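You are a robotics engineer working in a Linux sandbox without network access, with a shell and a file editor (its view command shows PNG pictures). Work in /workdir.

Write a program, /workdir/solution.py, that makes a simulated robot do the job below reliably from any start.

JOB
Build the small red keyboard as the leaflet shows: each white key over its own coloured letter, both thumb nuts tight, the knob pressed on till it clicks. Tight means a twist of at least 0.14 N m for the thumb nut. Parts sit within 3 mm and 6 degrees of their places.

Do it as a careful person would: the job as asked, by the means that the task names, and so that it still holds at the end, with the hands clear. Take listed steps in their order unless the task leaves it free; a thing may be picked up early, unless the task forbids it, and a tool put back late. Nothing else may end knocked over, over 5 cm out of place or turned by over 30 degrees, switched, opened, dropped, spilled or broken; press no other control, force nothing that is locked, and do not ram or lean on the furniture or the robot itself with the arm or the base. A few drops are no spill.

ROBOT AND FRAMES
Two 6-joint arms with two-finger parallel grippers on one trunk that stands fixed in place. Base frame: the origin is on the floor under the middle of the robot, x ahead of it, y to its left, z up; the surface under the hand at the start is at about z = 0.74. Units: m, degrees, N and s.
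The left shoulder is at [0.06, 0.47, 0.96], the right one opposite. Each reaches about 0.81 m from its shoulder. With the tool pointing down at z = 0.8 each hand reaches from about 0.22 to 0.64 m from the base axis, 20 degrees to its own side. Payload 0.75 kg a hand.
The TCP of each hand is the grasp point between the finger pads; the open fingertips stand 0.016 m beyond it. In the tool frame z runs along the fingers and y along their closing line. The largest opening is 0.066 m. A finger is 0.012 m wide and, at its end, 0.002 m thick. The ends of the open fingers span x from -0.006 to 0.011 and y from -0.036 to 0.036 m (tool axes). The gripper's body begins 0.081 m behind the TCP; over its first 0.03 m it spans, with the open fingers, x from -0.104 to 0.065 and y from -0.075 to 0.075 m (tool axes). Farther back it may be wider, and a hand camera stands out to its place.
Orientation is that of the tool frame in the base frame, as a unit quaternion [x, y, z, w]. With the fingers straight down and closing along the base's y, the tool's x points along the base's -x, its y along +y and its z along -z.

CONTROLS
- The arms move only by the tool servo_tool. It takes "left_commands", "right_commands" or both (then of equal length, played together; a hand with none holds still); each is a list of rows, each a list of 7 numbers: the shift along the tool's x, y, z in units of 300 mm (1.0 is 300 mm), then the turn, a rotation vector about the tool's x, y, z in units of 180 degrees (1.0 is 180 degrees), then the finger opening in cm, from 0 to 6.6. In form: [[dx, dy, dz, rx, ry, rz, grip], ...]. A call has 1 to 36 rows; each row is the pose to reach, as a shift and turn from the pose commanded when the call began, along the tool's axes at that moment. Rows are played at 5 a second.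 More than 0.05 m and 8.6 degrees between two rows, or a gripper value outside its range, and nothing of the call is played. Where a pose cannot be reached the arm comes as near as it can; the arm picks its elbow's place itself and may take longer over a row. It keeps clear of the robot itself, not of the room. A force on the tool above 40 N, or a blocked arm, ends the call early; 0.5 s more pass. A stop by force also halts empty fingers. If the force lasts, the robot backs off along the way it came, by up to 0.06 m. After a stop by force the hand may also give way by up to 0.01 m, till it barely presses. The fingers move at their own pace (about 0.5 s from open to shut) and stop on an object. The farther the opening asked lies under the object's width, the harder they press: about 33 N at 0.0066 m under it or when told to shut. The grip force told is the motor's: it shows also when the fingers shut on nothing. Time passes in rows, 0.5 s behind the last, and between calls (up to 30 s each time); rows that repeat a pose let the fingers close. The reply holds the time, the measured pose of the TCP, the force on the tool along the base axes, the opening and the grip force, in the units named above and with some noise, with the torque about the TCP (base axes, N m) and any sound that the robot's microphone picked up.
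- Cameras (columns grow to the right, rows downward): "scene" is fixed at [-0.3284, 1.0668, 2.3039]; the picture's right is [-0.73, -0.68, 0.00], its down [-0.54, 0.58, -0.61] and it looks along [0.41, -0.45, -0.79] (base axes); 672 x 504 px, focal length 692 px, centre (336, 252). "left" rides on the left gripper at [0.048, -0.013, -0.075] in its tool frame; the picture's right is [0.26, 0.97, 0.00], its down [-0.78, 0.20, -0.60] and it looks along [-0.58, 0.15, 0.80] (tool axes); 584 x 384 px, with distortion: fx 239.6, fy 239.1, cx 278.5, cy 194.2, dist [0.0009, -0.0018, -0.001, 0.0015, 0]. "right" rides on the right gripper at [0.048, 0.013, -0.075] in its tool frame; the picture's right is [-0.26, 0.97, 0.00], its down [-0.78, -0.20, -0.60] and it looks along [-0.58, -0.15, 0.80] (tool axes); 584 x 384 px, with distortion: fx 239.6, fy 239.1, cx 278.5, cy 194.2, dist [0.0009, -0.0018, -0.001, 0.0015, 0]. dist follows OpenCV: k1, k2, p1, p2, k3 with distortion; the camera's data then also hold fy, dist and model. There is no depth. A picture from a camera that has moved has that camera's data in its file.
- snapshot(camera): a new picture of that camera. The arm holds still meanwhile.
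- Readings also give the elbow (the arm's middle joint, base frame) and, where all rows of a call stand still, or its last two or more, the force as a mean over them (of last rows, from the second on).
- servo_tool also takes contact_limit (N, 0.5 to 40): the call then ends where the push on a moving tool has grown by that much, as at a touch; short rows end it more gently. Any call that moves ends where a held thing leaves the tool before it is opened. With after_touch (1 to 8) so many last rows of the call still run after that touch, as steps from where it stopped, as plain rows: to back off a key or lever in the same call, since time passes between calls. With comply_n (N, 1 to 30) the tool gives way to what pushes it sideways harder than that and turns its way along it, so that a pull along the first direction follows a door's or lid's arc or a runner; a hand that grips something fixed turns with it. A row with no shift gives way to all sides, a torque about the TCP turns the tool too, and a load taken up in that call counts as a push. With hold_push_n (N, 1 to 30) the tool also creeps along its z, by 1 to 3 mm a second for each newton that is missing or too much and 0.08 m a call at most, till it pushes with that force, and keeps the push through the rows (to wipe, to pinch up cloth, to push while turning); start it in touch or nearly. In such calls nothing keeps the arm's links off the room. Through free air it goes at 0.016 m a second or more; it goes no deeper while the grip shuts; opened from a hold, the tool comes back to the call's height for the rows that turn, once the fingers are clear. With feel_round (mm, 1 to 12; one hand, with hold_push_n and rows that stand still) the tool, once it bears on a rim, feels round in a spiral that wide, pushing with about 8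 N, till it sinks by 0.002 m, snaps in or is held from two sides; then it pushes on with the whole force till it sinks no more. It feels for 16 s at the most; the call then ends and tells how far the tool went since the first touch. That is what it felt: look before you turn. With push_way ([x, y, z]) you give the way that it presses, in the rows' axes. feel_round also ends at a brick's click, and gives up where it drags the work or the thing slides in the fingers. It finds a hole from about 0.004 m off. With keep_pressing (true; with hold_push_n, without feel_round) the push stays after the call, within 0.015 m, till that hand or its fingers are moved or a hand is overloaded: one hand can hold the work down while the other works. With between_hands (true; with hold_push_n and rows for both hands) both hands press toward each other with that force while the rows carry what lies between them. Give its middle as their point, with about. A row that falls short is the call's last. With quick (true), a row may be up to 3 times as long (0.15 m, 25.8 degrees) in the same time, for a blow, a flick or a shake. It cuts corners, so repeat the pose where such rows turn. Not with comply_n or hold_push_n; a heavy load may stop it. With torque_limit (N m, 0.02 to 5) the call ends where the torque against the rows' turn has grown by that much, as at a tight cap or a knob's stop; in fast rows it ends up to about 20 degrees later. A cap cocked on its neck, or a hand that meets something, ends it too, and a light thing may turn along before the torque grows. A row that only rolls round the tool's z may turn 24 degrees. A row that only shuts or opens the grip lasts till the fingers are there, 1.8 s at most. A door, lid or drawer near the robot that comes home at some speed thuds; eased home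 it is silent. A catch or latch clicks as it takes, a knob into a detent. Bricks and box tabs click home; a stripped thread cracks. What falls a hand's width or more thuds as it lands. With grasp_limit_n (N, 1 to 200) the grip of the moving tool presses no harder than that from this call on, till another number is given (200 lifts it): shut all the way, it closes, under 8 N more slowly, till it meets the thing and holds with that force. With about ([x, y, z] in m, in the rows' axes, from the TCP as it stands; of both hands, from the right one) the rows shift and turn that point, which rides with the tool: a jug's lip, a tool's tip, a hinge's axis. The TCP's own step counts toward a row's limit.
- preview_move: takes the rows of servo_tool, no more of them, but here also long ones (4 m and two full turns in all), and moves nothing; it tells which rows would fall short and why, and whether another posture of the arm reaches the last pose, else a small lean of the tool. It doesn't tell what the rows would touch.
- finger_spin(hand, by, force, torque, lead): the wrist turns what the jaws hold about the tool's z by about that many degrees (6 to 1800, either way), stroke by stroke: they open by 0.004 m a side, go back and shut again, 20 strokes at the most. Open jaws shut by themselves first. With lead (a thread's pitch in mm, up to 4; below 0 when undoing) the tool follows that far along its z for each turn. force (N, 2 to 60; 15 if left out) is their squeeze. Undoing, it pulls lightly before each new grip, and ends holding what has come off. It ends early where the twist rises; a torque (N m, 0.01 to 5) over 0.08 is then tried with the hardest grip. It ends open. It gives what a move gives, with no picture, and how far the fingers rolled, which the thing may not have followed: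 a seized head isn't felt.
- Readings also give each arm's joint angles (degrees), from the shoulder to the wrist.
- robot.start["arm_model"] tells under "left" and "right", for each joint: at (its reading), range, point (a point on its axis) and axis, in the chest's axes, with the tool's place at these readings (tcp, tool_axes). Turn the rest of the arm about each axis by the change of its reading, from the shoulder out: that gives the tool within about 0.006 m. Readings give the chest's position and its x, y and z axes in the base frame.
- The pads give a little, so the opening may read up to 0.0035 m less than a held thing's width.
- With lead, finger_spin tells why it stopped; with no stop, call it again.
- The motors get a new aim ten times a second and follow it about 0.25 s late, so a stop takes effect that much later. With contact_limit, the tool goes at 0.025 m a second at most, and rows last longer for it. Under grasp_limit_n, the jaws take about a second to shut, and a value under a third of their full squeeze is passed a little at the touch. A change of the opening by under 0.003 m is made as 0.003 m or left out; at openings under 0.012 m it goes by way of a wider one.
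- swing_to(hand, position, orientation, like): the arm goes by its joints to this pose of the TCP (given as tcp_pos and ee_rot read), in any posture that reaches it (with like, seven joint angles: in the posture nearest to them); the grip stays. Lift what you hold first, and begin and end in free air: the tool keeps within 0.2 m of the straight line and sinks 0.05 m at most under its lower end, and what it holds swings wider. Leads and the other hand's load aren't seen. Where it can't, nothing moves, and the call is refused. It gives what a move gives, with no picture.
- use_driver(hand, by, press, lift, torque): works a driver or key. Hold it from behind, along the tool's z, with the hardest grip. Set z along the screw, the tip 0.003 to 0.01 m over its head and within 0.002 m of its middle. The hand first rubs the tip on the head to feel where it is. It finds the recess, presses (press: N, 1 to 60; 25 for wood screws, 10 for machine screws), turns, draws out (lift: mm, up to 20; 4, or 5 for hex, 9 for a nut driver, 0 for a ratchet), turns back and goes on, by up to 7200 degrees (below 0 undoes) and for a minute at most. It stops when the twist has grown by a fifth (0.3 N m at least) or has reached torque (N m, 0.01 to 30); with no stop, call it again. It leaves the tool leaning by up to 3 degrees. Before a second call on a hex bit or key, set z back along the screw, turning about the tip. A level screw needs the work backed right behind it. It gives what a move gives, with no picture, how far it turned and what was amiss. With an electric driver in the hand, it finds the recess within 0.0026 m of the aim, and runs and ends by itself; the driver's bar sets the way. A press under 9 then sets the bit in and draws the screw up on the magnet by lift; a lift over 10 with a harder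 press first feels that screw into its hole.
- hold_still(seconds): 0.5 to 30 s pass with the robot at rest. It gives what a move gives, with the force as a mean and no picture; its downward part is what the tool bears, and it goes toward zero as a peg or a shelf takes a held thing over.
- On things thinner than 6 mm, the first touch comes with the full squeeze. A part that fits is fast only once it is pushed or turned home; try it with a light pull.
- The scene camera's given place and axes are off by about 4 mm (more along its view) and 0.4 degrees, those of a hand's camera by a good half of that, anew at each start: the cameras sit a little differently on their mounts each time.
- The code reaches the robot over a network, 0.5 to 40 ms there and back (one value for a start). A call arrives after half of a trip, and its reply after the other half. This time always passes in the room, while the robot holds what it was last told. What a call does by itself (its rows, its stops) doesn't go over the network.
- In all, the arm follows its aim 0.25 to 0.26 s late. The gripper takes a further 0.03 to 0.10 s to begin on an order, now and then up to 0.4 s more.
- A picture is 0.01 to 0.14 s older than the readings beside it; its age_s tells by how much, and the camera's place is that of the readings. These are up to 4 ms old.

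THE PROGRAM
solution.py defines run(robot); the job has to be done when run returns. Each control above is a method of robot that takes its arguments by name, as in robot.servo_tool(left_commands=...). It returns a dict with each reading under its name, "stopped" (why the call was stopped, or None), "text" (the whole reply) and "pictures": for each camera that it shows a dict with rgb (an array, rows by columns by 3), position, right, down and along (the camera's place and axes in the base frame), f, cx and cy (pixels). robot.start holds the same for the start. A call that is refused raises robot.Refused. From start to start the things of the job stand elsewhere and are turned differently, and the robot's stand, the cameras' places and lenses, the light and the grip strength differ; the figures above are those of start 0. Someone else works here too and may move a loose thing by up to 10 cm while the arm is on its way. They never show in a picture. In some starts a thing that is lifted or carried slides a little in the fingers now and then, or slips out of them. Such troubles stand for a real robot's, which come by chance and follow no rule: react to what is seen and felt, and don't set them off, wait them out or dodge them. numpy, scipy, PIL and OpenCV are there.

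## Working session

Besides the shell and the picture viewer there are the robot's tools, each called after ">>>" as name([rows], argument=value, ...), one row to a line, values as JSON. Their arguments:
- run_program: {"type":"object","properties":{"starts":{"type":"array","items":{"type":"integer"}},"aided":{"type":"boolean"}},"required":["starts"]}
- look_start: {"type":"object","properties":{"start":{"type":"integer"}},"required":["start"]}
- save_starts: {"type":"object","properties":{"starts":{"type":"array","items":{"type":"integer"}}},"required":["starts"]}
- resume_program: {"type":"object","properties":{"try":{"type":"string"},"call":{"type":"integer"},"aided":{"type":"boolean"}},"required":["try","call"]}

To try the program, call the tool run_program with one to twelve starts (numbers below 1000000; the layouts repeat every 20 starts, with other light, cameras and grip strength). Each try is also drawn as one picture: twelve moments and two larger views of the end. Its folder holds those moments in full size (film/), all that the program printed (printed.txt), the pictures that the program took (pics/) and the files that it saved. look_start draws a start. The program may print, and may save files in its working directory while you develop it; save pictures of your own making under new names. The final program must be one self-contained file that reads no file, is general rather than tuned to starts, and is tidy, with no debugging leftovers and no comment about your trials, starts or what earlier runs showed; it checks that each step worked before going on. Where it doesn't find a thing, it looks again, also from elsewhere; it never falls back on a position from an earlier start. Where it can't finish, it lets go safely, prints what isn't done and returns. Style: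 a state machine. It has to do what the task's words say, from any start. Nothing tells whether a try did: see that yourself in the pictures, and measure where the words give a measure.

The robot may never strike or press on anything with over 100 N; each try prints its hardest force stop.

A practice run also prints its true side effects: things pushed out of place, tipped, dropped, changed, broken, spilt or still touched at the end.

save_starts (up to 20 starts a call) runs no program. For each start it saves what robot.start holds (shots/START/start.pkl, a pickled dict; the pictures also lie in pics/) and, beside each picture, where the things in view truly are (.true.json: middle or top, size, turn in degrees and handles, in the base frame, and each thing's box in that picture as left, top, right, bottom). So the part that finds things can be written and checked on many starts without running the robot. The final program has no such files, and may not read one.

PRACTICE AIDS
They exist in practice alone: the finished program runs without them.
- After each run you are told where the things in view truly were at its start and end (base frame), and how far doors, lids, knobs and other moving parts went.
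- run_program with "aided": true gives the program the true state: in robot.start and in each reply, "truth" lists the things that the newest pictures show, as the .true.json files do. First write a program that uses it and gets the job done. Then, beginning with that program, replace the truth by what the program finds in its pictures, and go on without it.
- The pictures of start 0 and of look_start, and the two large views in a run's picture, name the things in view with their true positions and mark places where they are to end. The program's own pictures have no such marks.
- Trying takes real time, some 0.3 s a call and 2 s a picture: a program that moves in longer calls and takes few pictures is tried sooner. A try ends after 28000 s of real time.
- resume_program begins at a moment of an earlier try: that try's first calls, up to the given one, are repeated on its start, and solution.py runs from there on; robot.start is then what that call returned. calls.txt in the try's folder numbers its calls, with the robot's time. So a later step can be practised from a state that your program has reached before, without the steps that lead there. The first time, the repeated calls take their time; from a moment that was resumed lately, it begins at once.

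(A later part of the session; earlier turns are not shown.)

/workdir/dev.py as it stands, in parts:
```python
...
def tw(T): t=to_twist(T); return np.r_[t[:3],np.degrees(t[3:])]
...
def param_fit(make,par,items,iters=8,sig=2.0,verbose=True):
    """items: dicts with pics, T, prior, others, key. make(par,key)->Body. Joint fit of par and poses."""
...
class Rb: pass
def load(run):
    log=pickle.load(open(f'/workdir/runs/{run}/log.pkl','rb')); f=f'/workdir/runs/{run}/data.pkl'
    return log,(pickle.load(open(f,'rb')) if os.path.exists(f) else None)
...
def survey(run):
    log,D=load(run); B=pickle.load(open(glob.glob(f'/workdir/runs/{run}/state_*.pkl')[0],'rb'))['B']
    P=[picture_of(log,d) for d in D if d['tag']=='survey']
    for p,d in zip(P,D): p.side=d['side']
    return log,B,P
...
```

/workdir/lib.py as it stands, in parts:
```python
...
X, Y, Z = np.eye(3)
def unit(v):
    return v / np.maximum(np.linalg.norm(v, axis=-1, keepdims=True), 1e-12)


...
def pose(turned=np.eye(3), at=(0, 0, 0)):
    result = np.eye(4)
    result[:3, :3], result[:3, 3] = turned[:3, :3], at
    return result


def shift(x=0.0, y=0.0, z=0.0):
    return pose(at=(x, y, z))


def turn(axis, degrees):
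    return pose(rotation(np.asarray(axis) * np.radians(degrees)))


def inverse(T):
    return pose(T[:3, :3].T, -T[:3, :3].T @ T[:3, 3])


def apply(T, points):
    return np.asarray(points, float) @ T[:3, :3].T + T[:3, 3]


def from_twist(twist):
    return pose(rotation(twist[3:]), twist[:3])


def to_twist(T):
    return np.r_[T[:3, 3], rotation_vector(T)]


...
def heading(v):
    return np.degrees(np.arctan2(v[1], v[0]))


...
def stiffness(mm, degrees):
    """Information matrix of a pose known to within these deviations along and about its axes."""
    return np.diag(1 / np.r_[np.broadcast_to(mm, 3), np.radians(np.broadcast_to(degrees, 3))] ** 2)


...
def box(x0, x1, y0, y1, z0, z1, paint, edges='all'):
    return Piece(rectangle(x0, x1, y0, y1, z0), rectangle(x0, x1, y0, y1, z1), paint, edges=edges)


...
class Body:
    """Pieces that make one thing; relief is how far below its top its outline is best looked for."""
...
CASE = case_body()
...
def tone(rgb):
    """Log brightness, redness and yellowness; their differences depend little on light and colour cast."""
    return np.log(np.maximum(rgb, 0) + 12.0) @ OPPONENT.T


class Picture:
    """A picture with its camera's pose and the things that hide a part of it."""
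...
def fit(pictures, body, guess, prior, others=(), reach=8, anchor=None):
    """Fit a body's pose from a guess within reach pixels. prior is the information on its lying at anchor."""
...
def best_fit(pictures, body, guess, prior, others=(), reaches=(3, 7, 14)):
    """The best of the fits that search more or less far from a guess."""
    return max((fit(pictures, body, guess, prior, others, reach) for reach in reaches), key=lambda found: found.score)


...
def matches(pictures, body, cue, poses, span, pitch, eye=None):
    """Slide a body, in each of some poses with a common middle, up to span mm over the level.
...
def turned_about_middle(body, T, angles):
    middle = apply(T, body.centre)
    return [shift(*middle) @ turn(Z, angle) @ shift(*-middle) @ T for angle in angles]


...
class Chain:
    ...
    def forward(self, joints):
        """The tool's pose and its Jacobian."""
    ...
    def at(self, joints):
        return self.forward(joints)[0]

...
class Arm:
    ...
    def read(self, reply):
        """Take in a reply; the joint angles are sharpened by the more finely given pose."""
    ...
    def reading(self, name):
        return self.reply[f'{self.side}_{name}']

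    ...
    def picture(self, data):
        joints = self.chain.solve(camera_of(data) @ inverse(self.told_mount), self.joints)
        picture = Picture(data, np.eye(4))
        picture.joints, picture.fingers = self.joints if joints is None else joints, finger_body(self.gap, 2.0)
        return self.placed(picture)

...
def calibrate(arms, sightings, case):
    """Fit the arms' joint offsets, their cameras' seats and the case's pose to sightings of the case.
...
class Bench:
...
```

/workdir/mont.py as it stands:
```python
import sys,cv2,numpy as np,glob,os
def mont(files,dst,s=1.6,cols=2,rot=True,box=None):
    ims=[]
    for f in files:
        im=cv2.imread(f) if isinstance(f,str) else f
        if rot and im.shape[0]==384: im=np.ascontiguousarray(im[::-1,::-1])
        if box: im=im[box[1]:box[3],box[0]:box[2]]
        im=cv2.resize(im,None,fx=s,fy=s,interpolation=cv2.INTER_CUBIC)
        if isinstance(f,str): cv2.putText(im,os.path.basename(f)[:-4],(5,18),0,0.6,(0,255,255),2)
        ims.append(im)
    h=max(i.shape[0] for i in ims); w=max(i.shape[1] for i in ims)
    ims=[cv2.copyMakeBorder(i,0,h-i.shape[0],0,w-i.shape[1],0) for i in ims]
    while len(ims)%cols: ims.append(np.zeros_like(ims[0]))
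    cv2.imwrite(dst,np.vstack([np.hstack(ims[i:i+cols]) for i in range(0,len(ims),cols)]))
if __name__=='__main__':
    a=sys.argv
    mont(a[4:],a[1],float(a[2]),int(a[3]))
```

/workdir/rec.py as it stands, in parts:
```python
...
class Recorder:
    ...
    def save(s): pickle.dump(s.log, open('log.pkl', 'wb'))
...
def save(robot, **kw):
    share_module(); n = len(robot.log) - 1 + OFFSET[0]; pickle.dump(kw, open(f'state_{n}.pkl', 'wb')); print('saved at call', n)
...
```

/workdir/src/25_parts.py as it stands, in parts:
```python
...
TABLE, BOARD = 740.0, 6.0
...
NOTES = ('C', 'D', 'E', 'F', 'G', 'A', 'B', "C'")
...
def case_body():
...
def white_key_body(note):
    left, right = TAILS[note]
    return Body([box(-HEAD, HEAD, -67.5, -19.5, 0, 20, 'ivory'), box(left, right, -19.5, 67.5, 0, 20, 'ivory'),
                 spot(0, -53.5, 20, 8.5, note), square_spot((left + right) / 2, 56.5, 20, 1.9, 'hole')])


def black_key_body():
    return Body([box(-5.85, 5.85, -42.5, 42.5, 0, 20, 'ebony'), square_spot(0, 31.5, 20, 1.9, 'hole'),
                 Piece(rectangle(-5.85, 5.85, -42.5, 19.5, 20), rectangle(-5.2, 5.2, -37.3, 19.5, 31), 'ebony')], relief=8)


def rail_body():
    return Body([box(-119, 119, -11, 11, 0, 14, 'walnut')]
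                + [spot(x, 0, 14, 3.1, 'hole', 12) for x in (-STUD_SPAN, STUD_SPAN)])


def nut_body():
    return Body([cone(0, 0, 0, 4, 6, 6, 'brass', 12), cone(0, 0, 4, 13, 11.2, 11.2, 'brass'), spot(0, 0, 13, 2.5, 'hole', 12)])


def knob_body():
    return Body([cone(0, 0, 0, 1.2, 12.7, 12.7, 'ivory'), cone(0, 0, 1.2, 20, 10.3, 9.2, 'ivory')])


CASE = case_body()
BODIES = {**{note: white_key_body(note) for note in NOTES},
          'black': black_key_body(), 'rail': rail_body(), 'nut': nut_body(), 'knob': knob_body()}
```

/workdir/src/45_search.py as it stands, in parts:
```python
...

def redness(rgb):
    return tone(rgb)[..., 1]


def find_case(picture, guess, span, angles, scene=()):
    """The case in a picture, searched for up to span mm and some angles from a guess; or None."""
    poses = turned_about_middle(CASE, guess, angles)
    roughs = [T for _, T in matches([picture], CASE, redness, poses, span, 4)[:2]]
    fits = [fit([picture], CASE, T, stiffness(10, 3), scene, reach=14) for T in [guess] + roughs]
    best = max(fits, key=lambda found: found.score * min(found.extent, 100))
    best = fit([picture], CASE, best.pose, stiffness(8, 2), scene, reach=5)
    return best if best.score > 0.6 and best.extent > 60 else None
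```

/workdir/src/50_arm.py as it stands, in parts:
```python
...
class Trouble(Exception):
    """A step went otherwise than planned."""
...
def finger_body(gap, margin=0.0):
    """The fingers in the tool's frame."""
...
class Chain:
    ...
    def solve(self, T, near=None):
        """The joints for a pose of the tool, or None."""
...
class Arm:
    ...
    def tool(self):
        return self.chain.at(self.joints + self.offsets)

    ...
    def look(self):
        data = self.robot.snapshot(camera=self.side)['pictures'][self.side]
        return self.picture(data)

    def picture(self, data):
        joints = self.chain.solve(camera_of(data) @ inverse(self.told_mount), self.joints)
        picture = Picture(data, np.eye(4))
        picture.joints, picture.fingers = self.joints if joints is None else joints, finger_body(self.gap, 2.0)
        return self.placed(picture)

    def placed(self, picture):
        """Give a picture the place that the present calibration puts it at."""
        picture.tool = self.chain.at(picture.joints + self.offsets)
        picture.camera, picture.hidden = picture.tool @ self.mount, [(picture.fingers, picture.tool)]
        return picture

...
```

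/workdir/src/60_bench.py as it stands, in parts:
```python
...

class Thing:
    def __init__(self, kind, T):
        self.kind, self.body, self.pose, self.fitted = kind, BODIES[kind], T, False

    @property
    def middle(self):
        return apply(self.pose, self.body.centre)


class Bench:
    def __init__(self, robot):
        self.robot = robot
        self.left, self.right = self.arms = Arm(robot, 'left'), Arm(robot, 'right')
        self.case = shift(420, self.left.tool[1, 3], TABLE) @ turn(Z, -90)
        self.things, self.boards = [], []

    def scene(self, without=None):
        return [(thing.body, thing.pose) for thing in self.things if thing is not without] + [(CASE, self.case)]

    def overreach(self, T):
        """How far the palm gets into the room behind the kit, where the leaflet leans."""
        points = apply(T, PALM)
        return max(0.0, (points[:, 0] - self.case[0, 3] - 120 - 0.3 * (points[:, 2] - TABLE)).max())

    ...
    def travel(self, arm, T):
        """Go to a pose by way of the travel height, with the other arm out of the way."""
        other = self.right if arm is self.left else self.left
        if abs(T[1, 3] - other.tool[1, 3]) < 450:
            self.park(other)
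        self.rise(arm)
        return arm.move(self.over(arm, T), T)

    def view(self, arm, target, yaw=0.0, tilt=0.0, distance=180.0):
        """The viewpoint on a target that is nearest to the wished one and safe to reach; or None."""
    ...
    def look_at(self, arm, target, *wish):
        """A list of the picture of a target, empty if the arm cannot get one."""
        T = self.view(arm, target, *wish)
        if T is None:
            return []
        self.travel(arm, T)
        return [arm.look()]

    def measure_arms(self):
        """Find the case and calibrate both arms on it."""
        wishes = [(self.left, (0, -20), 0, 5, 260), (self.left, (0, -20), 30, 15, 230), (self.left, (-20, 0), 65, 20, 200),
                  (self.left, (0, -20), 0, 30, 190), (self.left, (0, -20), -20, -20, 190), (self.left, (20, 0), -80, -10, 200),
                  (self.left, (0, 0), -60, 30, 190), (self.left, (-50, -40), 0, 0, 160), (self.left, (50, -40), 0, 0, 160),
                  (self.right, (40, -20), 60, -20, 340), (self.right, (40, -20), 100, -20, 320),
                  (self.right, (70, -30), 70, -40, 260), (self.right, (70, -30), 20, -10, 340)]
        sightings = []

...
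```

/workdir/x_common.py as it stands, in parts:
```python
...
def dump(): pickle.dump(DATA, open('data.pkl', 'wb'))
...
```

View /workdir/v/a.png

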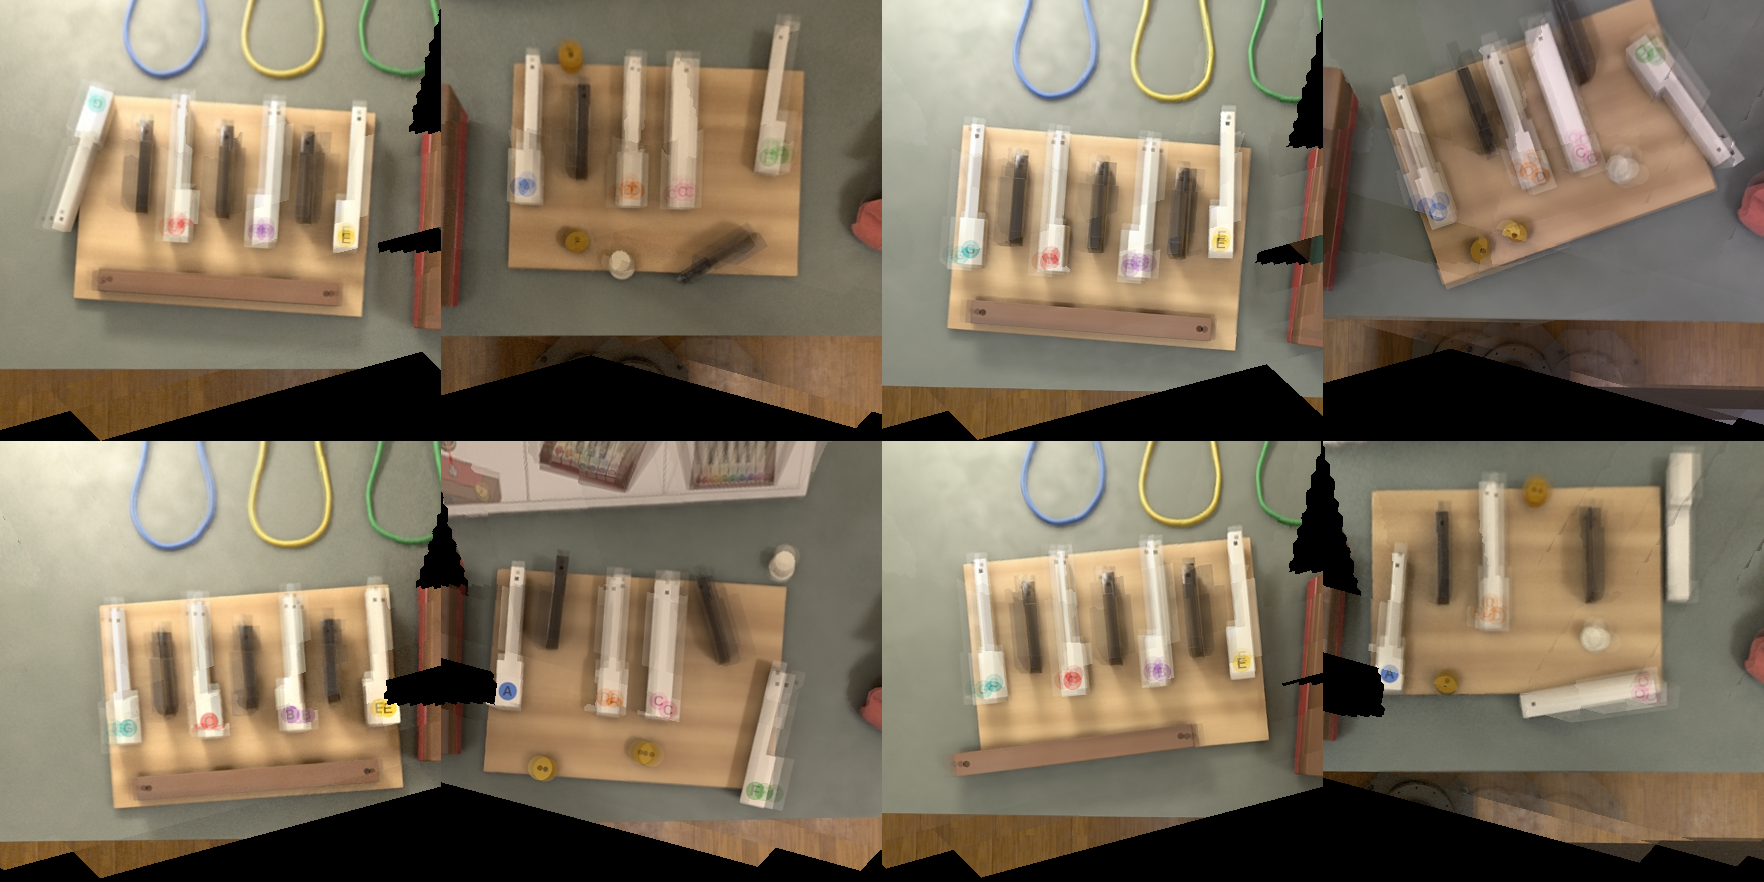

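```bash
cd /workdir; cat > t_board.py <<'E'
from dev import *
def make(p,key): return Body([box(-p['a'],p['a'],-p['b'],p['b'],0,p['h'],'board')],relief=0)
yellow=lambda c: tone(c)[...,2]
for n in (0,2,3,4,5,7):
    log,B,P=survey(f'022_start{n}'); par=dict(a=144,b=102,h=6); body=make(par,0)
    for x in (-320,320):
        t=time.time(); G=B.case@shift(x,0); Q=[p for p in P if p.side==('left' if x<0 else 'right') and abs(apply(inverse(B.case),p.eye)[0]-x)<200]
        m=matches(Q,body,yellow,turned_about_middle(body,G,range(-30,31,4)),80,4)
        f=fit(Q,body,m[0][1],stiffness(8,2),reach=12); print(n,x,'%.2f %.2f'%(m[0][0],f.score),tw(inverse(B.case)@f.pose),'%.1fs'%(time.time()-t),end=' ')
        p=param_fit(make,par,[dict(pics=Q,T=f.pose,prior=stiffness([8,8,.5],1),key=0)],verbose=False); print({k:round(v,1) for k,v in p.items()})
E
python t_board.py
cat > t_cal3.py <<'E'
from dev import *
for n in (0,5):
    log,_=load(f'022_start{n}'); rb=Rb(); rb.start=log[0][2]; B=Bench(rb); S=pickle.load(open(glob.glob(f'runs/022_start{n}/state_*')[0],'rb'))['B']
    L=B.left; L.offsets,L.mount=S.left.offsets,S.left.mount; sight=[]
    for name,kw,r in log[:22]:
        if name=='snapshot' and kw['camera']=='left' or name=='start':
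            L.read(r); p=L.picture(r['pictures']['left']); f=best_fit([p],CASE,S.case,stiffness(8,2)); sight.append((L,p,inverse(p.camera)@f.pose,f.information))
            print('%.2f'%f.score,tw(inverse(S.case)@f.pose),np.degrees(p.joints).round(0))
    c,m=calibrate([L],sight,S.case); print(m,np.degrees(L.offsets))
E
python t_cal3.py
```

```text
0 -320 0.44 0.78 [-316.36   15.24   -0.11    0.18    0.42   -0.67] 0.3s {'a': np.float64(145.0), 'b': np.float64(102.4), 'h': np.float64(4.4)}
0 320 0.39 0.57 [312.58  50.35  -4.11   1.94  -1.44   2.13] 0.2s {'a': np.float64(142.4), 'b': np.float64(101.4), 'h': np.float64(8.2)}
2 -320 0.40 0.56 [-304.47   35.49    4.8    -0.67    1.8   -11.23] 0.3s {'a': np.float64(143.6), 'b': np.float64(104.1), 'h': np.float64(3.5)}
2 320 0.44 0.74 [293.07  -6.35   1.42   0.13   0.05  -6.93] 0.3s {'a': np.float64(144.7), 'b': np.float64(101.7), 'h': np.float64(4.5)}
3 -320 0.43 0.77 [-318.91   -8.72    0.16    0.18    0.14    7.14] 0.3s {'a': np.float64(144.8), 'b': np.float64(102.4), 'h': np.float64(4.6)}
3 320 0.36 0.71 [301.45  47.39  -2.4    0.44  -2.13  -0.01] 0.2s {'a': np.float64(143.2), 'b': np.float64(102.3), 'h': np.float64(4.1)}
4 -320 0.38 0.64 [-286.97   -2.84   -4.3     2.62   -0.19    0.42] 0.3s {'a': np.float64(144.9), 'b': np.float64(102.8), 'h': np.float64(3.9)}
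4 320 0.45 0.77 [315.02  -8.08   1.1   -0.32   0.38  -3.13] 0.2s {'a': np.float64(145.0), 'b': np.float64(102.3), 'h': np.float64(4.5)}
5 -320 0.38 0.67 [-264.77  -32.25    0.03   -0.17   -0.83    5.03] 0.3s {'a': np.float64(145.3), 'b': np.float64(102.1), 'h': np.float64(5.0)}
5 320 0.44 0.66 [293.9  -18.07   0.05  -0.72  -0.1   -2.97] 0.3s {'a': np.float64(145.2), 'b': np.float64(102.3), 'h': np.float64(4.0)}
7 -320 0.45 0.76 [-298.59  -26.1     0.43   -0.25   -0.43   -5.23] 0.3s {'a': np.float64(144.6), 'b': np.float64(101.9), 'h': np.float64(5.5)}
7 320 0.42 0.73 [309.96  23.32  -1.19  -0.86   0.06  15.58] 0.2s {'a': np.float64(144.9), 'b': np.float64(101.9), 'h': np.float64(2.7)}
0.81 [-0.02 -0.06 -0.2  -0.2  -0.15  0.02] [34.  1. 91.  0. 89. 34.]Traceback (most recent call last):
  File "/workdir/t_cal3.py", line 7, in <module>
    L.read(r); p=L.picture(r['pictures']['left']); f=best_fit([p],CASE,S.case,stiffness(8,2)); sight.append((L,p,inverse(p.camera)@f.pose,f.information))
    ~~~~~~^^^
  File "/workdir/lib.py", line 630, in read
    joints = np.radians(np.array(self.reading('joint angles'))[JOINTS])
                                 ~~~~~~~~~~~~^^^^^^^^^^^^^^^^
  File "/workdir/lib.py", line 639, in reading
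    return self.reply[f'{self.side}_{name}']
           ~~~~~~~~~~^^^^^^^^^^^^^^^^^^^^^^^
KeyError: 'left_joint angles'
```

```bash
cd /workdir; sed -i "s/            L.read(r); p=/            p=/; s/    for name,kw,r in log\[:22\]:/    for name,kw,r in log[:22]:\n        if name!='snapshot': L.read(r)/" t_cal3.py; python t_cal3.py
```

```text
0.81 [-0.02 -0.06 -0.2  -0.2  -0.15  0.02] [34.  1. 91.  0. 89. 34.]
0.82 [-0.04  0.04 -0.37 -0.12  0.11  0.04] [ 31.  10. 101.   3.  73.  30.]
0.80 [-0.03  0.15  0.28 -0.04  0.04 -0.  ] [23. 20. 94. 13. 76. 50.]
0.80 [-0.26  0.15  0.12 -0.08  0.08 -0.03] [ 13.  20. 101.  22.  65.  70.]
0.81 [-0.01 -0.02  0.12  0.02  0.09 -0.01] [25. 31. 85.  9. 82. 25.]
0.79 [ 0.36  0.02 -0.04 -0.08 -0.17  0.07] [ 35.   1. 134. -12.  26.  27.]
0.79 [ 0.16  0.2   0.09 -0.35 -0.37 -0.24] [ 23.  13. 112.  12.  51. -61.]
0.78 [-0.11  0.07  0.06  0.15 -0.23 -0.1 ] [ 37.  44.  66. -11.  98. -19.]
0.78 [-0.45 -0.59 -0.75 -0.31 -0.02  0.07] [ 24.  13. 119.   1.  48.  27.]
0.82 [ 0.27 -0.15  0.18 -0.16 -0.11  0.09] [ 38.  20. 107.   0.  53.  41.]
[1.05 1.91 1.73 2.12 0.99 2.8  3.82 2.14 6.86 2.65] [ 0.01 -0.13  0.11 -0.4  -0.15 -2.66]
0.77 [-0.23  0.42  0.17  0.54  0.57  0.19] [56. 35. 50.  0. 97. 55.]
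0.79 [-0.42 -0.6   0.19 -0.36 -0.09  0.01] [43. 31. 68.  7. 83. 43.]
0.79 [-0.15  0.06  0.2  -0.06 -0.15 -0.09] [35. 38. 62. 18. 85. 61.]
0.78 [-0.31  0.34  0.52 -0.26 -0.14 -0.08] [28. 34. 77. 25. 68. 84.]
0.80 [-0.26 -0.   -0.03 -0.1  -0.12 -0.1 ] [36. 52. 44. 15. 99. 35.]
0.76 [ 0.67  0.18  0.05 -0.17 -0.15  0.18] [ 48.  18. 109. -12.  35.  38.]
0.77 [-0.01 -0.1  -0.05 -0.58 -0.51 -0.24] [ 36.  28.  87.  12.  57. -49.]
0.80 [ 0.04  0.58 -0.07 -0.09 -0.47 -0.12] [ 51.  63.  28. -20. 107. -53.]
0.76 [-0.02 -0.52 -1.02 -0.3  -0.01  0.08] [39. 27. 94.  4. 57. 39.]
0.81 [ 0.49 -0.19  0.01 -0.2  -0.4   0.07] [47. 40. 72.  4. 68. 47.]
[3.57 4.67 1.7  4.53 2.07 4.94 4.91 4.58 7.36 4.6 ] [ 0.03  0.58 -0.47 -3.87  1.59  0.36]
```

```bash
cd /workdir; cat > t_cal4.py <<'E'
from dev import *
if not os.path.exists('sight.pkl'):
    out={}
    for n in range(9):
        log,_=load(f'022_start{n}'); rb=Rb(); rb.start=log[0][2]; B=Bench(rb); S=pickle.load(open(glob.glob(f'runs/022_start{n}/state_*')[0],'rb'))['B']
        L=B.left; L.offsets,L.mount=S.left.offsets,S.left.mount; sight=[]; last=None
        for name,kw,r in log[:22]:
            if name!='snapshot': last=L.joints; L.read(r)
            if name=='snapshot' and kw['camera']=='left' or name=='start':
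                p=L.picture(r['pictures']['left']); f=best_fit([p],CASE,S.case,stiffness(8,2)); sight.append((p.joints,np.sign(L.joints-last),inverse(p.camera)@f.pose,f.information,np.array(L.reading('ft_force'))))
        out[n]=(L.chain,L.told_mount,S.case,sight)
    pickle.dump(out,open('sight.pkl','wb'))
out=pickle.load(open('sight.pkl','rb'))
def grav(chain,q):
    T,J=chain.forward(q); c=apply(T,(10,0,-110)); J2=J[:3]+np.cross(J[3:].T,c-T[:3,3]).T; return -J2[2]/1000
models={'base':(0,lambda ch,q,s,x:0),'lin':(6,lambda ch,q,s,x:x*(q-np.radians([30,25,90,0,70,30]))),'back':(6,lambda ch,q,s,x:x*s*.3),'grav':(6,lambda ch,q,s,x:x*grav(ch,q)*5)}
for name,(k,fn) in list(models.items())+[('focal',(1,None)),('axis',(12,None))]:
    res=[];X=[]
    for n,(ch,tm,case,sight) in out.items():
        floor=np.linalg.inv(stiffness(.15,.12)); roots=[np.linalg.cholesky(np.linalg.inv(np.linalg.inv(s[3])+floor)).T for s in sight]
        us=np.r_[np.radians([1.5,.7,1,3,3,4]),[2.]*3,np.radians([.25]*3),50,50,.5,np.radians([.03,.03,10]),np.full(k,.02)]
        import copy
        def f(x):
            c=ch
            if name=='axis':
                c=copy.copy(ch); c.axes=np.array([unit(a+np.linalg.svd(a[None])[2][1:].T@e) for a,e in zip(ch.axes,x[18:].reshape(6,2)*.5)])
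            rows=[]
            for (q,s,seen,_,F),r in zip(sight,roots):
                if name=='focal': seen=seen.copy(); seen[2,3]*=1+x[18]
                rows.append(r@to_twist(inverse(c.at(q+x[:6]+(fn(ch,q,s,x[18:]) if fn else 0))@tm@from_twist(x[6:12])@seen)@case@from_twist(x[12:18])))
            return np.r_[np.ravel(rows),x/us]
        s=least_squares(f,0*us,x_scale=us); res.append(2*s.cost); X.append(s.x[18:])
    print(name,np.array(res).round(0)); 
    if k and k<12: print(np.degrees(np.array(X)).T.round(1))
E
python t_cal4.py
```

```text
base [ 95.  56.  36.  44.  25. 201.  42.  32.  44.]
lin [ 75.  44.  25.  40.  21. 164.  37.  28.  42.]
[[-0.3  0.1 -0.1 -0.1 -0.1 -0.6 -0.   0.2  0. ]
 [-0.1  0.2  0.3  0.1  0.1 -0.4  0.1  0.2  0.1]
 [-0.1  0.   0.1  0.  -0.  -0.2  0.   0.1 -0. ]
 [-0.1  0.  -0.3 -0.  -0.1  0.2 -0.2 -0.1 -0.1]
 [-0.1 -0.1  0.1  0.1 -0.  -0.1  0.1  0.1  0. ]
 [-0.1 -0.1  0.  -0.1 -0.   0.  -0.1 -0.  -0.1]]
back [ 61.  49.  35.  33.  24. 178.  38.  30.  41.]
[[-0.1 -0.1 -0.  -0.1 -0.1 -0.2  0.   0.  -0.1]
 [ 0.1  0.  -0.  -0.  -0.   0.3  0.1 -0.  -0. ]
 [-0.1 -0.1 -0.  -0.  -0.   0.5  0.  -0.  -0. ]
 [-0.1 -0.  -0.  -0.  -0.1 -0.2 -0.  -0.  -0.1]
 [-0.1 -0.1 -0.  -0.  -0.   0.6  0.   0.   0. ]
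 [-0.1  0.  -0.1 -0.  -0.   0.1 -0.2 -0.1 -0. ]]
grav [ 69.  47.  32.  43.  22. 185.  38.  31.  43.]
[[ 0.   0.  -0.   0.  -0.   0.   0.  -0.   0. ]
 [ 0.2  0.1  0.1  0.   0.1  0.1  0.1  0.   0. ]
 [ 0.1 -0.1 -0.1  0.  -0.1  0.2 -0.  -0.   0. ]
 [ 0.4 -0.2  0.7 -0.1  0.4 -0.3  0.5  0.3  0.2]
 [ 0.3  0.3  0.2 -0.1  0.1  0.4  0.   0.1  0.1]
 [-0.   0.   0.   0.  -0.  -0.  -0.  -0.  -0. ]]
focal [ 95.  53.  35.  44.  24. 193.  42.  32.  44.]
[[-0.  -0.2 -0.1 -0.   0.1  0.3  0.  -0.1 -0. ]]
axis [ 67.  27.  22.  32.  18. 122.  34.  19.  32.]
```

```bash
cd /workdir; python - <<'E'
s=open('t_cal4.py').read()
a=s.index("models={"); b=s.index("    res=[]")
s=s[:a]+'''models={'tanh':(6,lambda ch,q,s,x:x*np.tanh(grav(ch,q)*200)*.3),'sin2':(12,lambda ch,q,s,x:x[:6]*np.sin(2*q)*.3+x[6:]*np.cos(2*q)*.3),'sin1':(12,lambda ch,q,s,x:x[:6]*np.sin(q)+x[6:]*np.cos(q)),'all':(18,lambda ch,q,s,x:x[:6]*np.tanh(grav(ch,q)*200)*.3+x[6:12]*s*.3+x[12:]*grav(ch,q)*5)}
for name,(k,fn) in models.items():
'''+s[b:].replace("if k and k<12","if k==6")
open('t_cal5.py','w').write(s)
E
python t_cal5.py; python - <<'E'
import pickle,numpy as np
for n in (5,0,4):
    log=pickle.load(open(f'/workdir/runs/022_start{n}/log.pkl','rb'))
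    print(n,[ (r['pictures']['left'].get('age_s')) for nm,k,r in log[:22] if nm=='snapshot' and k['camera']=='left'], {k:v for k,v in log[0][2]['pictures']['left'].items() if k in('f','fy','cx','cy','dist')})
E
```

```text
tanh [ 81.  50.  32.  44.  25. 180.  38.  30.  43.]
[[-0.  -0.   0.   0.   0.   0.   0.  -0.  -0. ]
 [-0.1 -0.1  0.1 -0.2 -0.2  0.4  0.1  0.1 -0.1]
 [ 0.   0.1 -0.1  0.2  0.1 -0.2 -0.1 -0.1  0.2]
 [ 0.1 -0.1  0.1  0.   0.   0.1  0.1  0.1  0. ]
 [ 0.3  0.1  0.  -0.   0.   0.3  0.1 -0.   0. ]
 [-0.1  0.1  0.2  0.2  0.1  0.4 -0.  -0.  -0. ]]
sin2 [ 64.  41.  23.  38.  19. 115.  30.  26.  36.]
sin1 [ 63.  42.  23.  38.  19. 116.  31.  26.  36.]
all [ 40.  44.  26.  30.  19. 137.  30.  29.  39.]
5 [0.098, 0.111, 0.109, 0.108, 0.101, 0.11, 0.097, 0.121, 0.108] {'f': 239.6, 'cx': 278.5, 'cy': 194.2, 'fy': 239.1, 'dist': array([ 0.0009, -0.0018, -0.001 ,  0.0015,  0.    ])}
0 [0.094, 0.084, 0.084, 0.075, 0.064, 0.081, 0.071, 0.068, 0.084] {'f': 239.6, 'cx': 278.5, 'cy': 194.2, 'fy': 239.1, 'dist': array([ 0.0009, -0.0018, -0.001 ,  0.0015,  0.    ])}
4 [0.019, 0.032, 0.031, 0.037, 0.022, 0.028, 0.045, 0.031, 0.027] {'f': 239.6, 'cx': 278.5, 'cy': 194.2, 'fy': 239.1, 'dist': array([ 0.0009, -0.0018, -0.001 ,  0.0015,  0.    ])}
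```

```bash
cd /workdir; python - <<'E'
import pickle,numpy as np
for n,c in zip(range(9),[95,56,36,44,25,201,42,32,44]):
    log=pickle.load(open(f'/workdir/runs/022_start{n}/log.pkl','rb'))
    print(n,c,np.mean([ (r['pictures']['left'].get('age_s')) for nm,k,r in log[:22] if nm=='snapshot' and k['camera']=='left']).round(3), log[0][2]['pictures']['left']['f'], log[0][2]['pictures']['scene']['f'])
E
cat > t_cal6.py <<'E'
from dev import *
for n in (5,0,4):
    log,_=load(f'022_start{n}'); rb=Rb(); rb.start=log[0][2]; L=Arm(rb,'left')
    for name,kw,r in log[1:22]:
        if name!='snapshot': L.read(r)
        elif kw['camera']=='left': print(n,np.degrees(L.picture(r['pictures']['left']).joints-L.joints), [k for k in r if 'left' in k])
E
python t_cal6.py
```

```text
0 95 0.078 239.6 692.4
1 56 0.033 239.6 692.4
2 36 0.042 239.6 647.1
3 44 0.031 239.6 653.3
4 25 0.03 239.6 581.7
5 201 0.107 239.6 692.4
6 42 0.033 239.6 545.9
7 32 0.036 239.6 692.4
8 44 0.038 239.6 692.4
5 [-0.01  0.02 -0.03 -0.04  0.03 -0.06] []
5 [ 0.02  0.08 -0.18  0.03  0.08 -0.01] []
5 [ 0.04  0.08 -0.28 -0.02  0.25  0.1 ] []
5 [ 0.03  0.08 -0.26  0.    0.11 -0.  ] []
5 [-0.01  0.01  0.05 -0.02 -0.08 -0.04] []
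5 [-0.1  -0.    0.01  0.11 -0.05 -0.21] []
5 [-0.09  0.06 -0.19 -0.02  0.05 -0.15] []
5 [ 0.01 -0.04  0.08  0.   -0.06  0.02] []
5 [-0.01  0.01  0.02  0.04 -0.02 -0.04] []
0 [-0.02 -0.05  0.05  0.02 -0.08 -0.01] []
0 [ 0.03 -0.   -0.1  -0.06  0.03  0.11] []
0 [-0.05  0.08 -0.16 -0.12  0.15  0.12] []
0 [ 0.03 -0.02 -0.04 -0.02  0.02  0.03] []
0 [-0.1  -0.09  0.13  0.36 -0.1  -0.39] []
0 [-0.2  -0.02 -0.01  0.22  0.19 -0.25] []
0 [-0.04 -0.06  0.08  0.05 -0.05 -0.06] []
0 [-0.07 -0.07  0.05  0.11  0.02 -0.03] []
0 [-0.07 -0.06  0.09  0.06 -0.09 -0.05] []
4 [ 0.02 -0.    0.03 -0.02 -0.04  0.06] []
4 [ 0.03  0.02 -0.08 -0.03  0.05  0.09] []
4 [ 0.07  0.05 -0.09 -0.08  0.04  0.13] []
4 [-0.01 -0.04  0.05 -0.02 -0.02  0.02] []
4 [-0.01  0.02  0.05 -0.09 -0.08  0.04] []
4 [-0.12  0.1  -0.09  0.09  0.05 -0.15] []
4 [-0.06 -0.05  0.05 -0.02 -0.04  0.01] []
4 [-0.   -0.02  0.04 -0.08 -0.03  0.04] []
4 [-0.02  0.01  0.    0.01 -0.02  0.01] []
```

```bash
cd /workdir; python - <<'E'
s=open('src/25_parts.py').read()
s=s.replace("""CASE = case_body()
BODIES = {**{note: white_key_body(note) for note in NOTES},
          'black': black_key_body(), 'rail': rail_body(), 'nut': nut_body(), 'knob': knob_body()}
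""","""BODIES = {'case': case_body(), 'board': Body([box(-145, 145, -102.2, 102.2, 1, BOARD, 'board')], relief=0),
          'black': black_key_body(), 'rail': rail_body(), 'nut': nut_body(), 'knob': knob_body(),
          **{note: white_key_body(note) for note in NOTES}}


class Thing:
    \"\"\"Something on the table, and where it is believed to be.\"\"\"

    def __init__(self, kind, T):
        self.kind, self.body, self.pose = kind, BODIES[kind], T

    @property
    def middle(self):
        return apply(self.pose, self.body.centre)


def levelled(T):
    return shift(*T[:2, 3], TABLE) @ turn(Z, heading(T[:3, 0]))
""")
open('src/25_parts.py','w').write(s)

s=open('src/45_search.py').read()
s=s[:s.index("def redness")]+'''def redness(rgb):
    return tone(rgb)[..., 1]


def yellowness(rgb):
    return tone(rgb)[..., 2]


def blue_light(rgb):
    return np.log(np.maximum(rgb[..., 2], 0) + 12)


def find_flat(pictures, thing, span, angle, scene=()):
    """The fit of the case or a board, searched for up to span mm and some degrees from its pose; or None."""
    cue = redness if thing.kind == 'case' else yellowness
    poses = turned_about_middle(thing.body, thing.pose, np.arange(-angle, angle + 1, 4))
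    roughs = [T for _, T in matches(pictures, thing.body, cue, poses, span, 4)[:2]]
    fits = [fit(pictures, thing.body, T, stiffness(10, 3), scene, reach=14) for T in [thing.pose] + roughs]
    best = max(fits, key=lambda found: found.score * min(found.extent, 100))
    best = best_fit(pictures, thing.body, best.pose, stiffness(8, 2), scene, reaches=(3, 7))
    return best if best.score > 0.55 and best.extent > 60 else None


'''
open('src/45_search.py','w').write(s)

s=open('src/50_arm.py').read()
s=s.replace("""        data = self.robot.snapshot(camera=self.side)['pictures'][self.side]
        return self.picture(data)
""","""        self.read(self.robot.hold_still(seconds=0.5))
        return self.picture(self.robot.snapshot(camera=self.side)['pictures'][self.side])
""").replace("""        picture.joints, picture.fingers = self.joints if joints is None else joints, finger_body(self.gap, 2.0)
""","""        picture.arm, picture.joints = self, self.joints if joints is None else joints
        picture.fingers = finger_body(self.gap, 2.0)
""")
open('src/50_arm.py','w').write(s)

open('src/55_calibration.py','w').write('''class Sighting:
    """A thing's pose as one picture shows it."""

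    def __init__(self, picture, thing, found):
        self.picture, self.thing, self.seen = picture, thing, inverse(picture.camera) @ found.pose
        floor = stiffness(0.15, 0.12) if thing.kind == 'case' else stiffness([0.4, 0.4, 1], 0.5)
        self.information = np.linalg.inv(np.linalg.inv(found.information + stiffness(50, 20)) + np.linalg.inv(floor))
        self.root, self.misfit = np.linalg.cholesky(self.information).T, 0.0


def calibrate(arms, sightings):
    """Fit the arms' joint offsets, their cameras' seats and the sighted things' poses; gives the sightings that agree."""
    usual = np.tile(np.r_[np.radians([1.5, 0.5, 0.7, 3, 3, 4]), [2.0] * 3, np.radians([0.25] * 3)], len(arms))
    groups = {}
    for sighting in sightings:
        groups.setdefault(sighting.thing, []).append(sighting)
    origins = {thing: levelled(thing.pose) if thing.kind in ('case', 'board') else thing.pose for thing in groups}
    priors = {thing: stiffness([200, 200, 0.5], [0.05, 0.05, 60]) if thing.kind in ('case', 'board')
              else stiffness(50, 20) for thing in groups}

    def misfits(x):
        for arm, own in zip(arms, x.reshape(-1, 12)):
            arm.offsets, arm.mount = own[:6], arm.told_mount @ from_twist(own[6:])
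        for picture in {sighting.picture for sighting in sightings}:
            picture.arm.placed(picture)
        rows = [x / usual]
        for thing, group in groups.items():
            twists = [to_twist(inverse(origins[thing]) @ one.picture.camera @ one.seen) for one in group]
            mean = np.linalg.solve(priors[thing] + sum(one.information for one in group),
                                   sum(one.information @ twist for one, twist in zip(group, twists)))
            thing.pose = origins[thing] @ from_twist(mean)
            rows.append(np.sqrt(priors[thing]) @ mean)
            for one, twist in zip(group, twists):
                rows.append(one.root @ (twist - mean))
                one.misfit = np.linalg.norm(rows[-1])
        return np.concatenate(rows)

    known = np.ravel([np.r_[arm.offsets, to_twist(inverse(arm.told_mount) @ arm.mount)] for arm in arms])
    misfits(least_squares(misfits, known, x_scale=usual, loss='soft_l1', f_scale=2, ftol=1e-4, max_nfev=12).x)
    worst = max(sighting.misfit for sighting in sightings)
    if worst > 7 and len(sightings) > 3:
        return calibrate(arms, [sighting for sighting in sightings if sighting.misfit < max(7, 0.7 * worst)])
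    return sightings


''')

s=open('src/60_bench.py').read()
a=s.index("class Thing"); b=s.index("class Bench")
s=s[:a]+s[b:]
s=s.replace("""        self.case = shift(420, self.left.tool[1, 3], TABLE) @ turn(Z, -90)
        self.things, self.boards = [], []
""","""        self.case = Thing('case', shift(420, self.left.tool[1, 3], TABLE) @ turn(Z, -90))
        self.things, self.boards, self.sightings = [], [], []
""").replace("""[(thing.body, thing.pose) for thing in self.things if thing is not without] + [(CASE, self.case)]""","""[(thing.body, thing.pose) for thing in self.things + [self.case] if thing is not without]""")
s=s.replace("self.case[0, 3] - 120","self.case.pose[0, 3] - 120")
s=s[:s.index("    def measure_arms")]+'''    def nearest_arm(self, point):
        return min(self.arms, key=lambda arm: np.linalg.norm(arm.chain.shoulder - point))

    def sight(self, picture, thing, span, angle):
        """Search a picture for the case or a board, and let what is found improve the calibration."""
        found = find_flat([picture], thing, span, angle)
        if found:
            if not any(sighting.thing is thing for sighting in self.sightings):
                thing.pose = found.pose
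            self.sightings = calibrate(self.arms, self.sightings + [Sighting(picture, thing, found)])
        log('cal', picture.arm.side, thing.kind, found and '%.2f %d %.1f' % (found.score, found.extent, self.sightings[-1].misfit), len(self.sightings))

    def measure(self, thing, arm, wishes, pictures=()):
        """Calibrate an arm on the case or a board from several sides. Gives the pictures."""
        pictures = list(pictures)
        for index, (point, *wish) in enumerate(wishes):
            if index >= len(pictures):
                pictures.append(self.look_at(arm, apply(thing.pose, (*point, 20)), *wish))
            count = sum(one.thing is thing and one.picture.arm is arm for one in self.sightings)
            self.sight(arm.placed(pictures[-1]), thing, *((60, 8) if count else (200, 32)))
        if count < 3:
            raise Trouble(f'the {thing.kind} was not seen often enough')
        return pictures


'''
s=s.replace('''        """A list of the picture of a target, empty if the arm cannot get one."""
        T = self.view(arm, target, *wish)
        if T is None:
            return []
        self.travel(arm, T)
        return [arm.look()]
''','''        """A picture of a target; from where the hand is, if it can get to no better place."""
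        T = self.view(arm, target, *wish)
        if T is not None:
            self.travel(arm, T)
        return arm.look()
''')
open('src/60_bench.py','w').write(s)
E
cat >> rec.py <<'E'
def _get(s): d = dict(s.__dict__); d['rgb'] = s.rgb.astype('u1'); return d
def _set(s, d): s.__dict__.update(d); s.rgb = d['rgb'].astype('f4')
Picture.__getstate__, Picture.__setstate__ = _get, _set
E
cat >> dev.py <<'E'
def _set(s, d): s.__dict__.update(d); s.rgb = d['rgb'].astype('f4')
Picture.__setstate__=_set
def state(run,k=-1): return pickle.load(open(sorted(glob.glob(f'/workdir/runs/{run}/state_*.pkl'),key=lambda f:int(f.split('_')[-1][:-4]))[k],'rb'))
E
cat > x_survey.py <<'E'
CASE_VIEWS = [((0, -20), 0, 0, 300), ((0, -20), 0, 5, 260), ((0, -20), 30, 15, 230), ((-20, 0), 65, 20, 200), ((0, -20), 0, 30, 190),
              ((0, -20), -20, -20, 190), ((20, 0), -80, -10, 200), ((0, 0), -60, 30, 190), ((-50, -40), 0, 0, 160), ((50, -40), 0, 0, 160)]
BOARD_VIEWS = [((0, 0), 0, 10, 300), ((0, 0), 60, -10, 260), ((0, 0), -50, 25, 250), ((0, 0), 150, 10, 220), ((-60, 0), 90, -20, 180)]
def main(robot):
    B = Bench(robot); L, R = B.arms
    try:
        B.measure(B.case, L, CASE_VIEWS, [L.picture(robot.start['pictures']['left'])])
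        B.boards = [Thing('board', B.case.pose @ shift(x)) for x in (-310, 310)]
        P = [B.look_at(L, apply(B.case.pose, (x, y, 15)), 0, 10, 230) for x, y in ((220, -60), (220, 60), (-220, 60), (-320, 60), (-420, 60), (-420, -60), (-320, -60), (-220, -60))]
        P += B.measure(B.boards[1], R, BOARD_VIEWS)
        P += [B.look_at(R, apply(B.boards[1].pose, (x, y, 15)), 0, 10, 230) for x, y in ((-100, 60), (0, 60), (110, 60), (110, -60), (0, -60), (-100, -60))]
        print([np.degrees(a.offsets) for a in B.arms], np.array([s.misfit for s in B.sightings]).round(0))
        save(robot, arms=B.arms, B=B, P=P)
    finally: dump()
E
sed -i "s/^        log('cal', picture.arm.side.*/        if not found or self.sightings[-1].picture is not picture: log('cal', picture.arm.side, thing.kind, found and '%.2f %d %.1f' % (found.score, found.extent, self.sightings[-1].misfit), len(self.sightings))/" src/60_bench.py
./mk.sh x_common.py x_survey.py; rm -rf runs/00[2-5]* runs/007* runs/01[0-3]*; df -h /workdir | tail -1
```

```text
/dev/vda        252G  2.2G   79G   3% /
```

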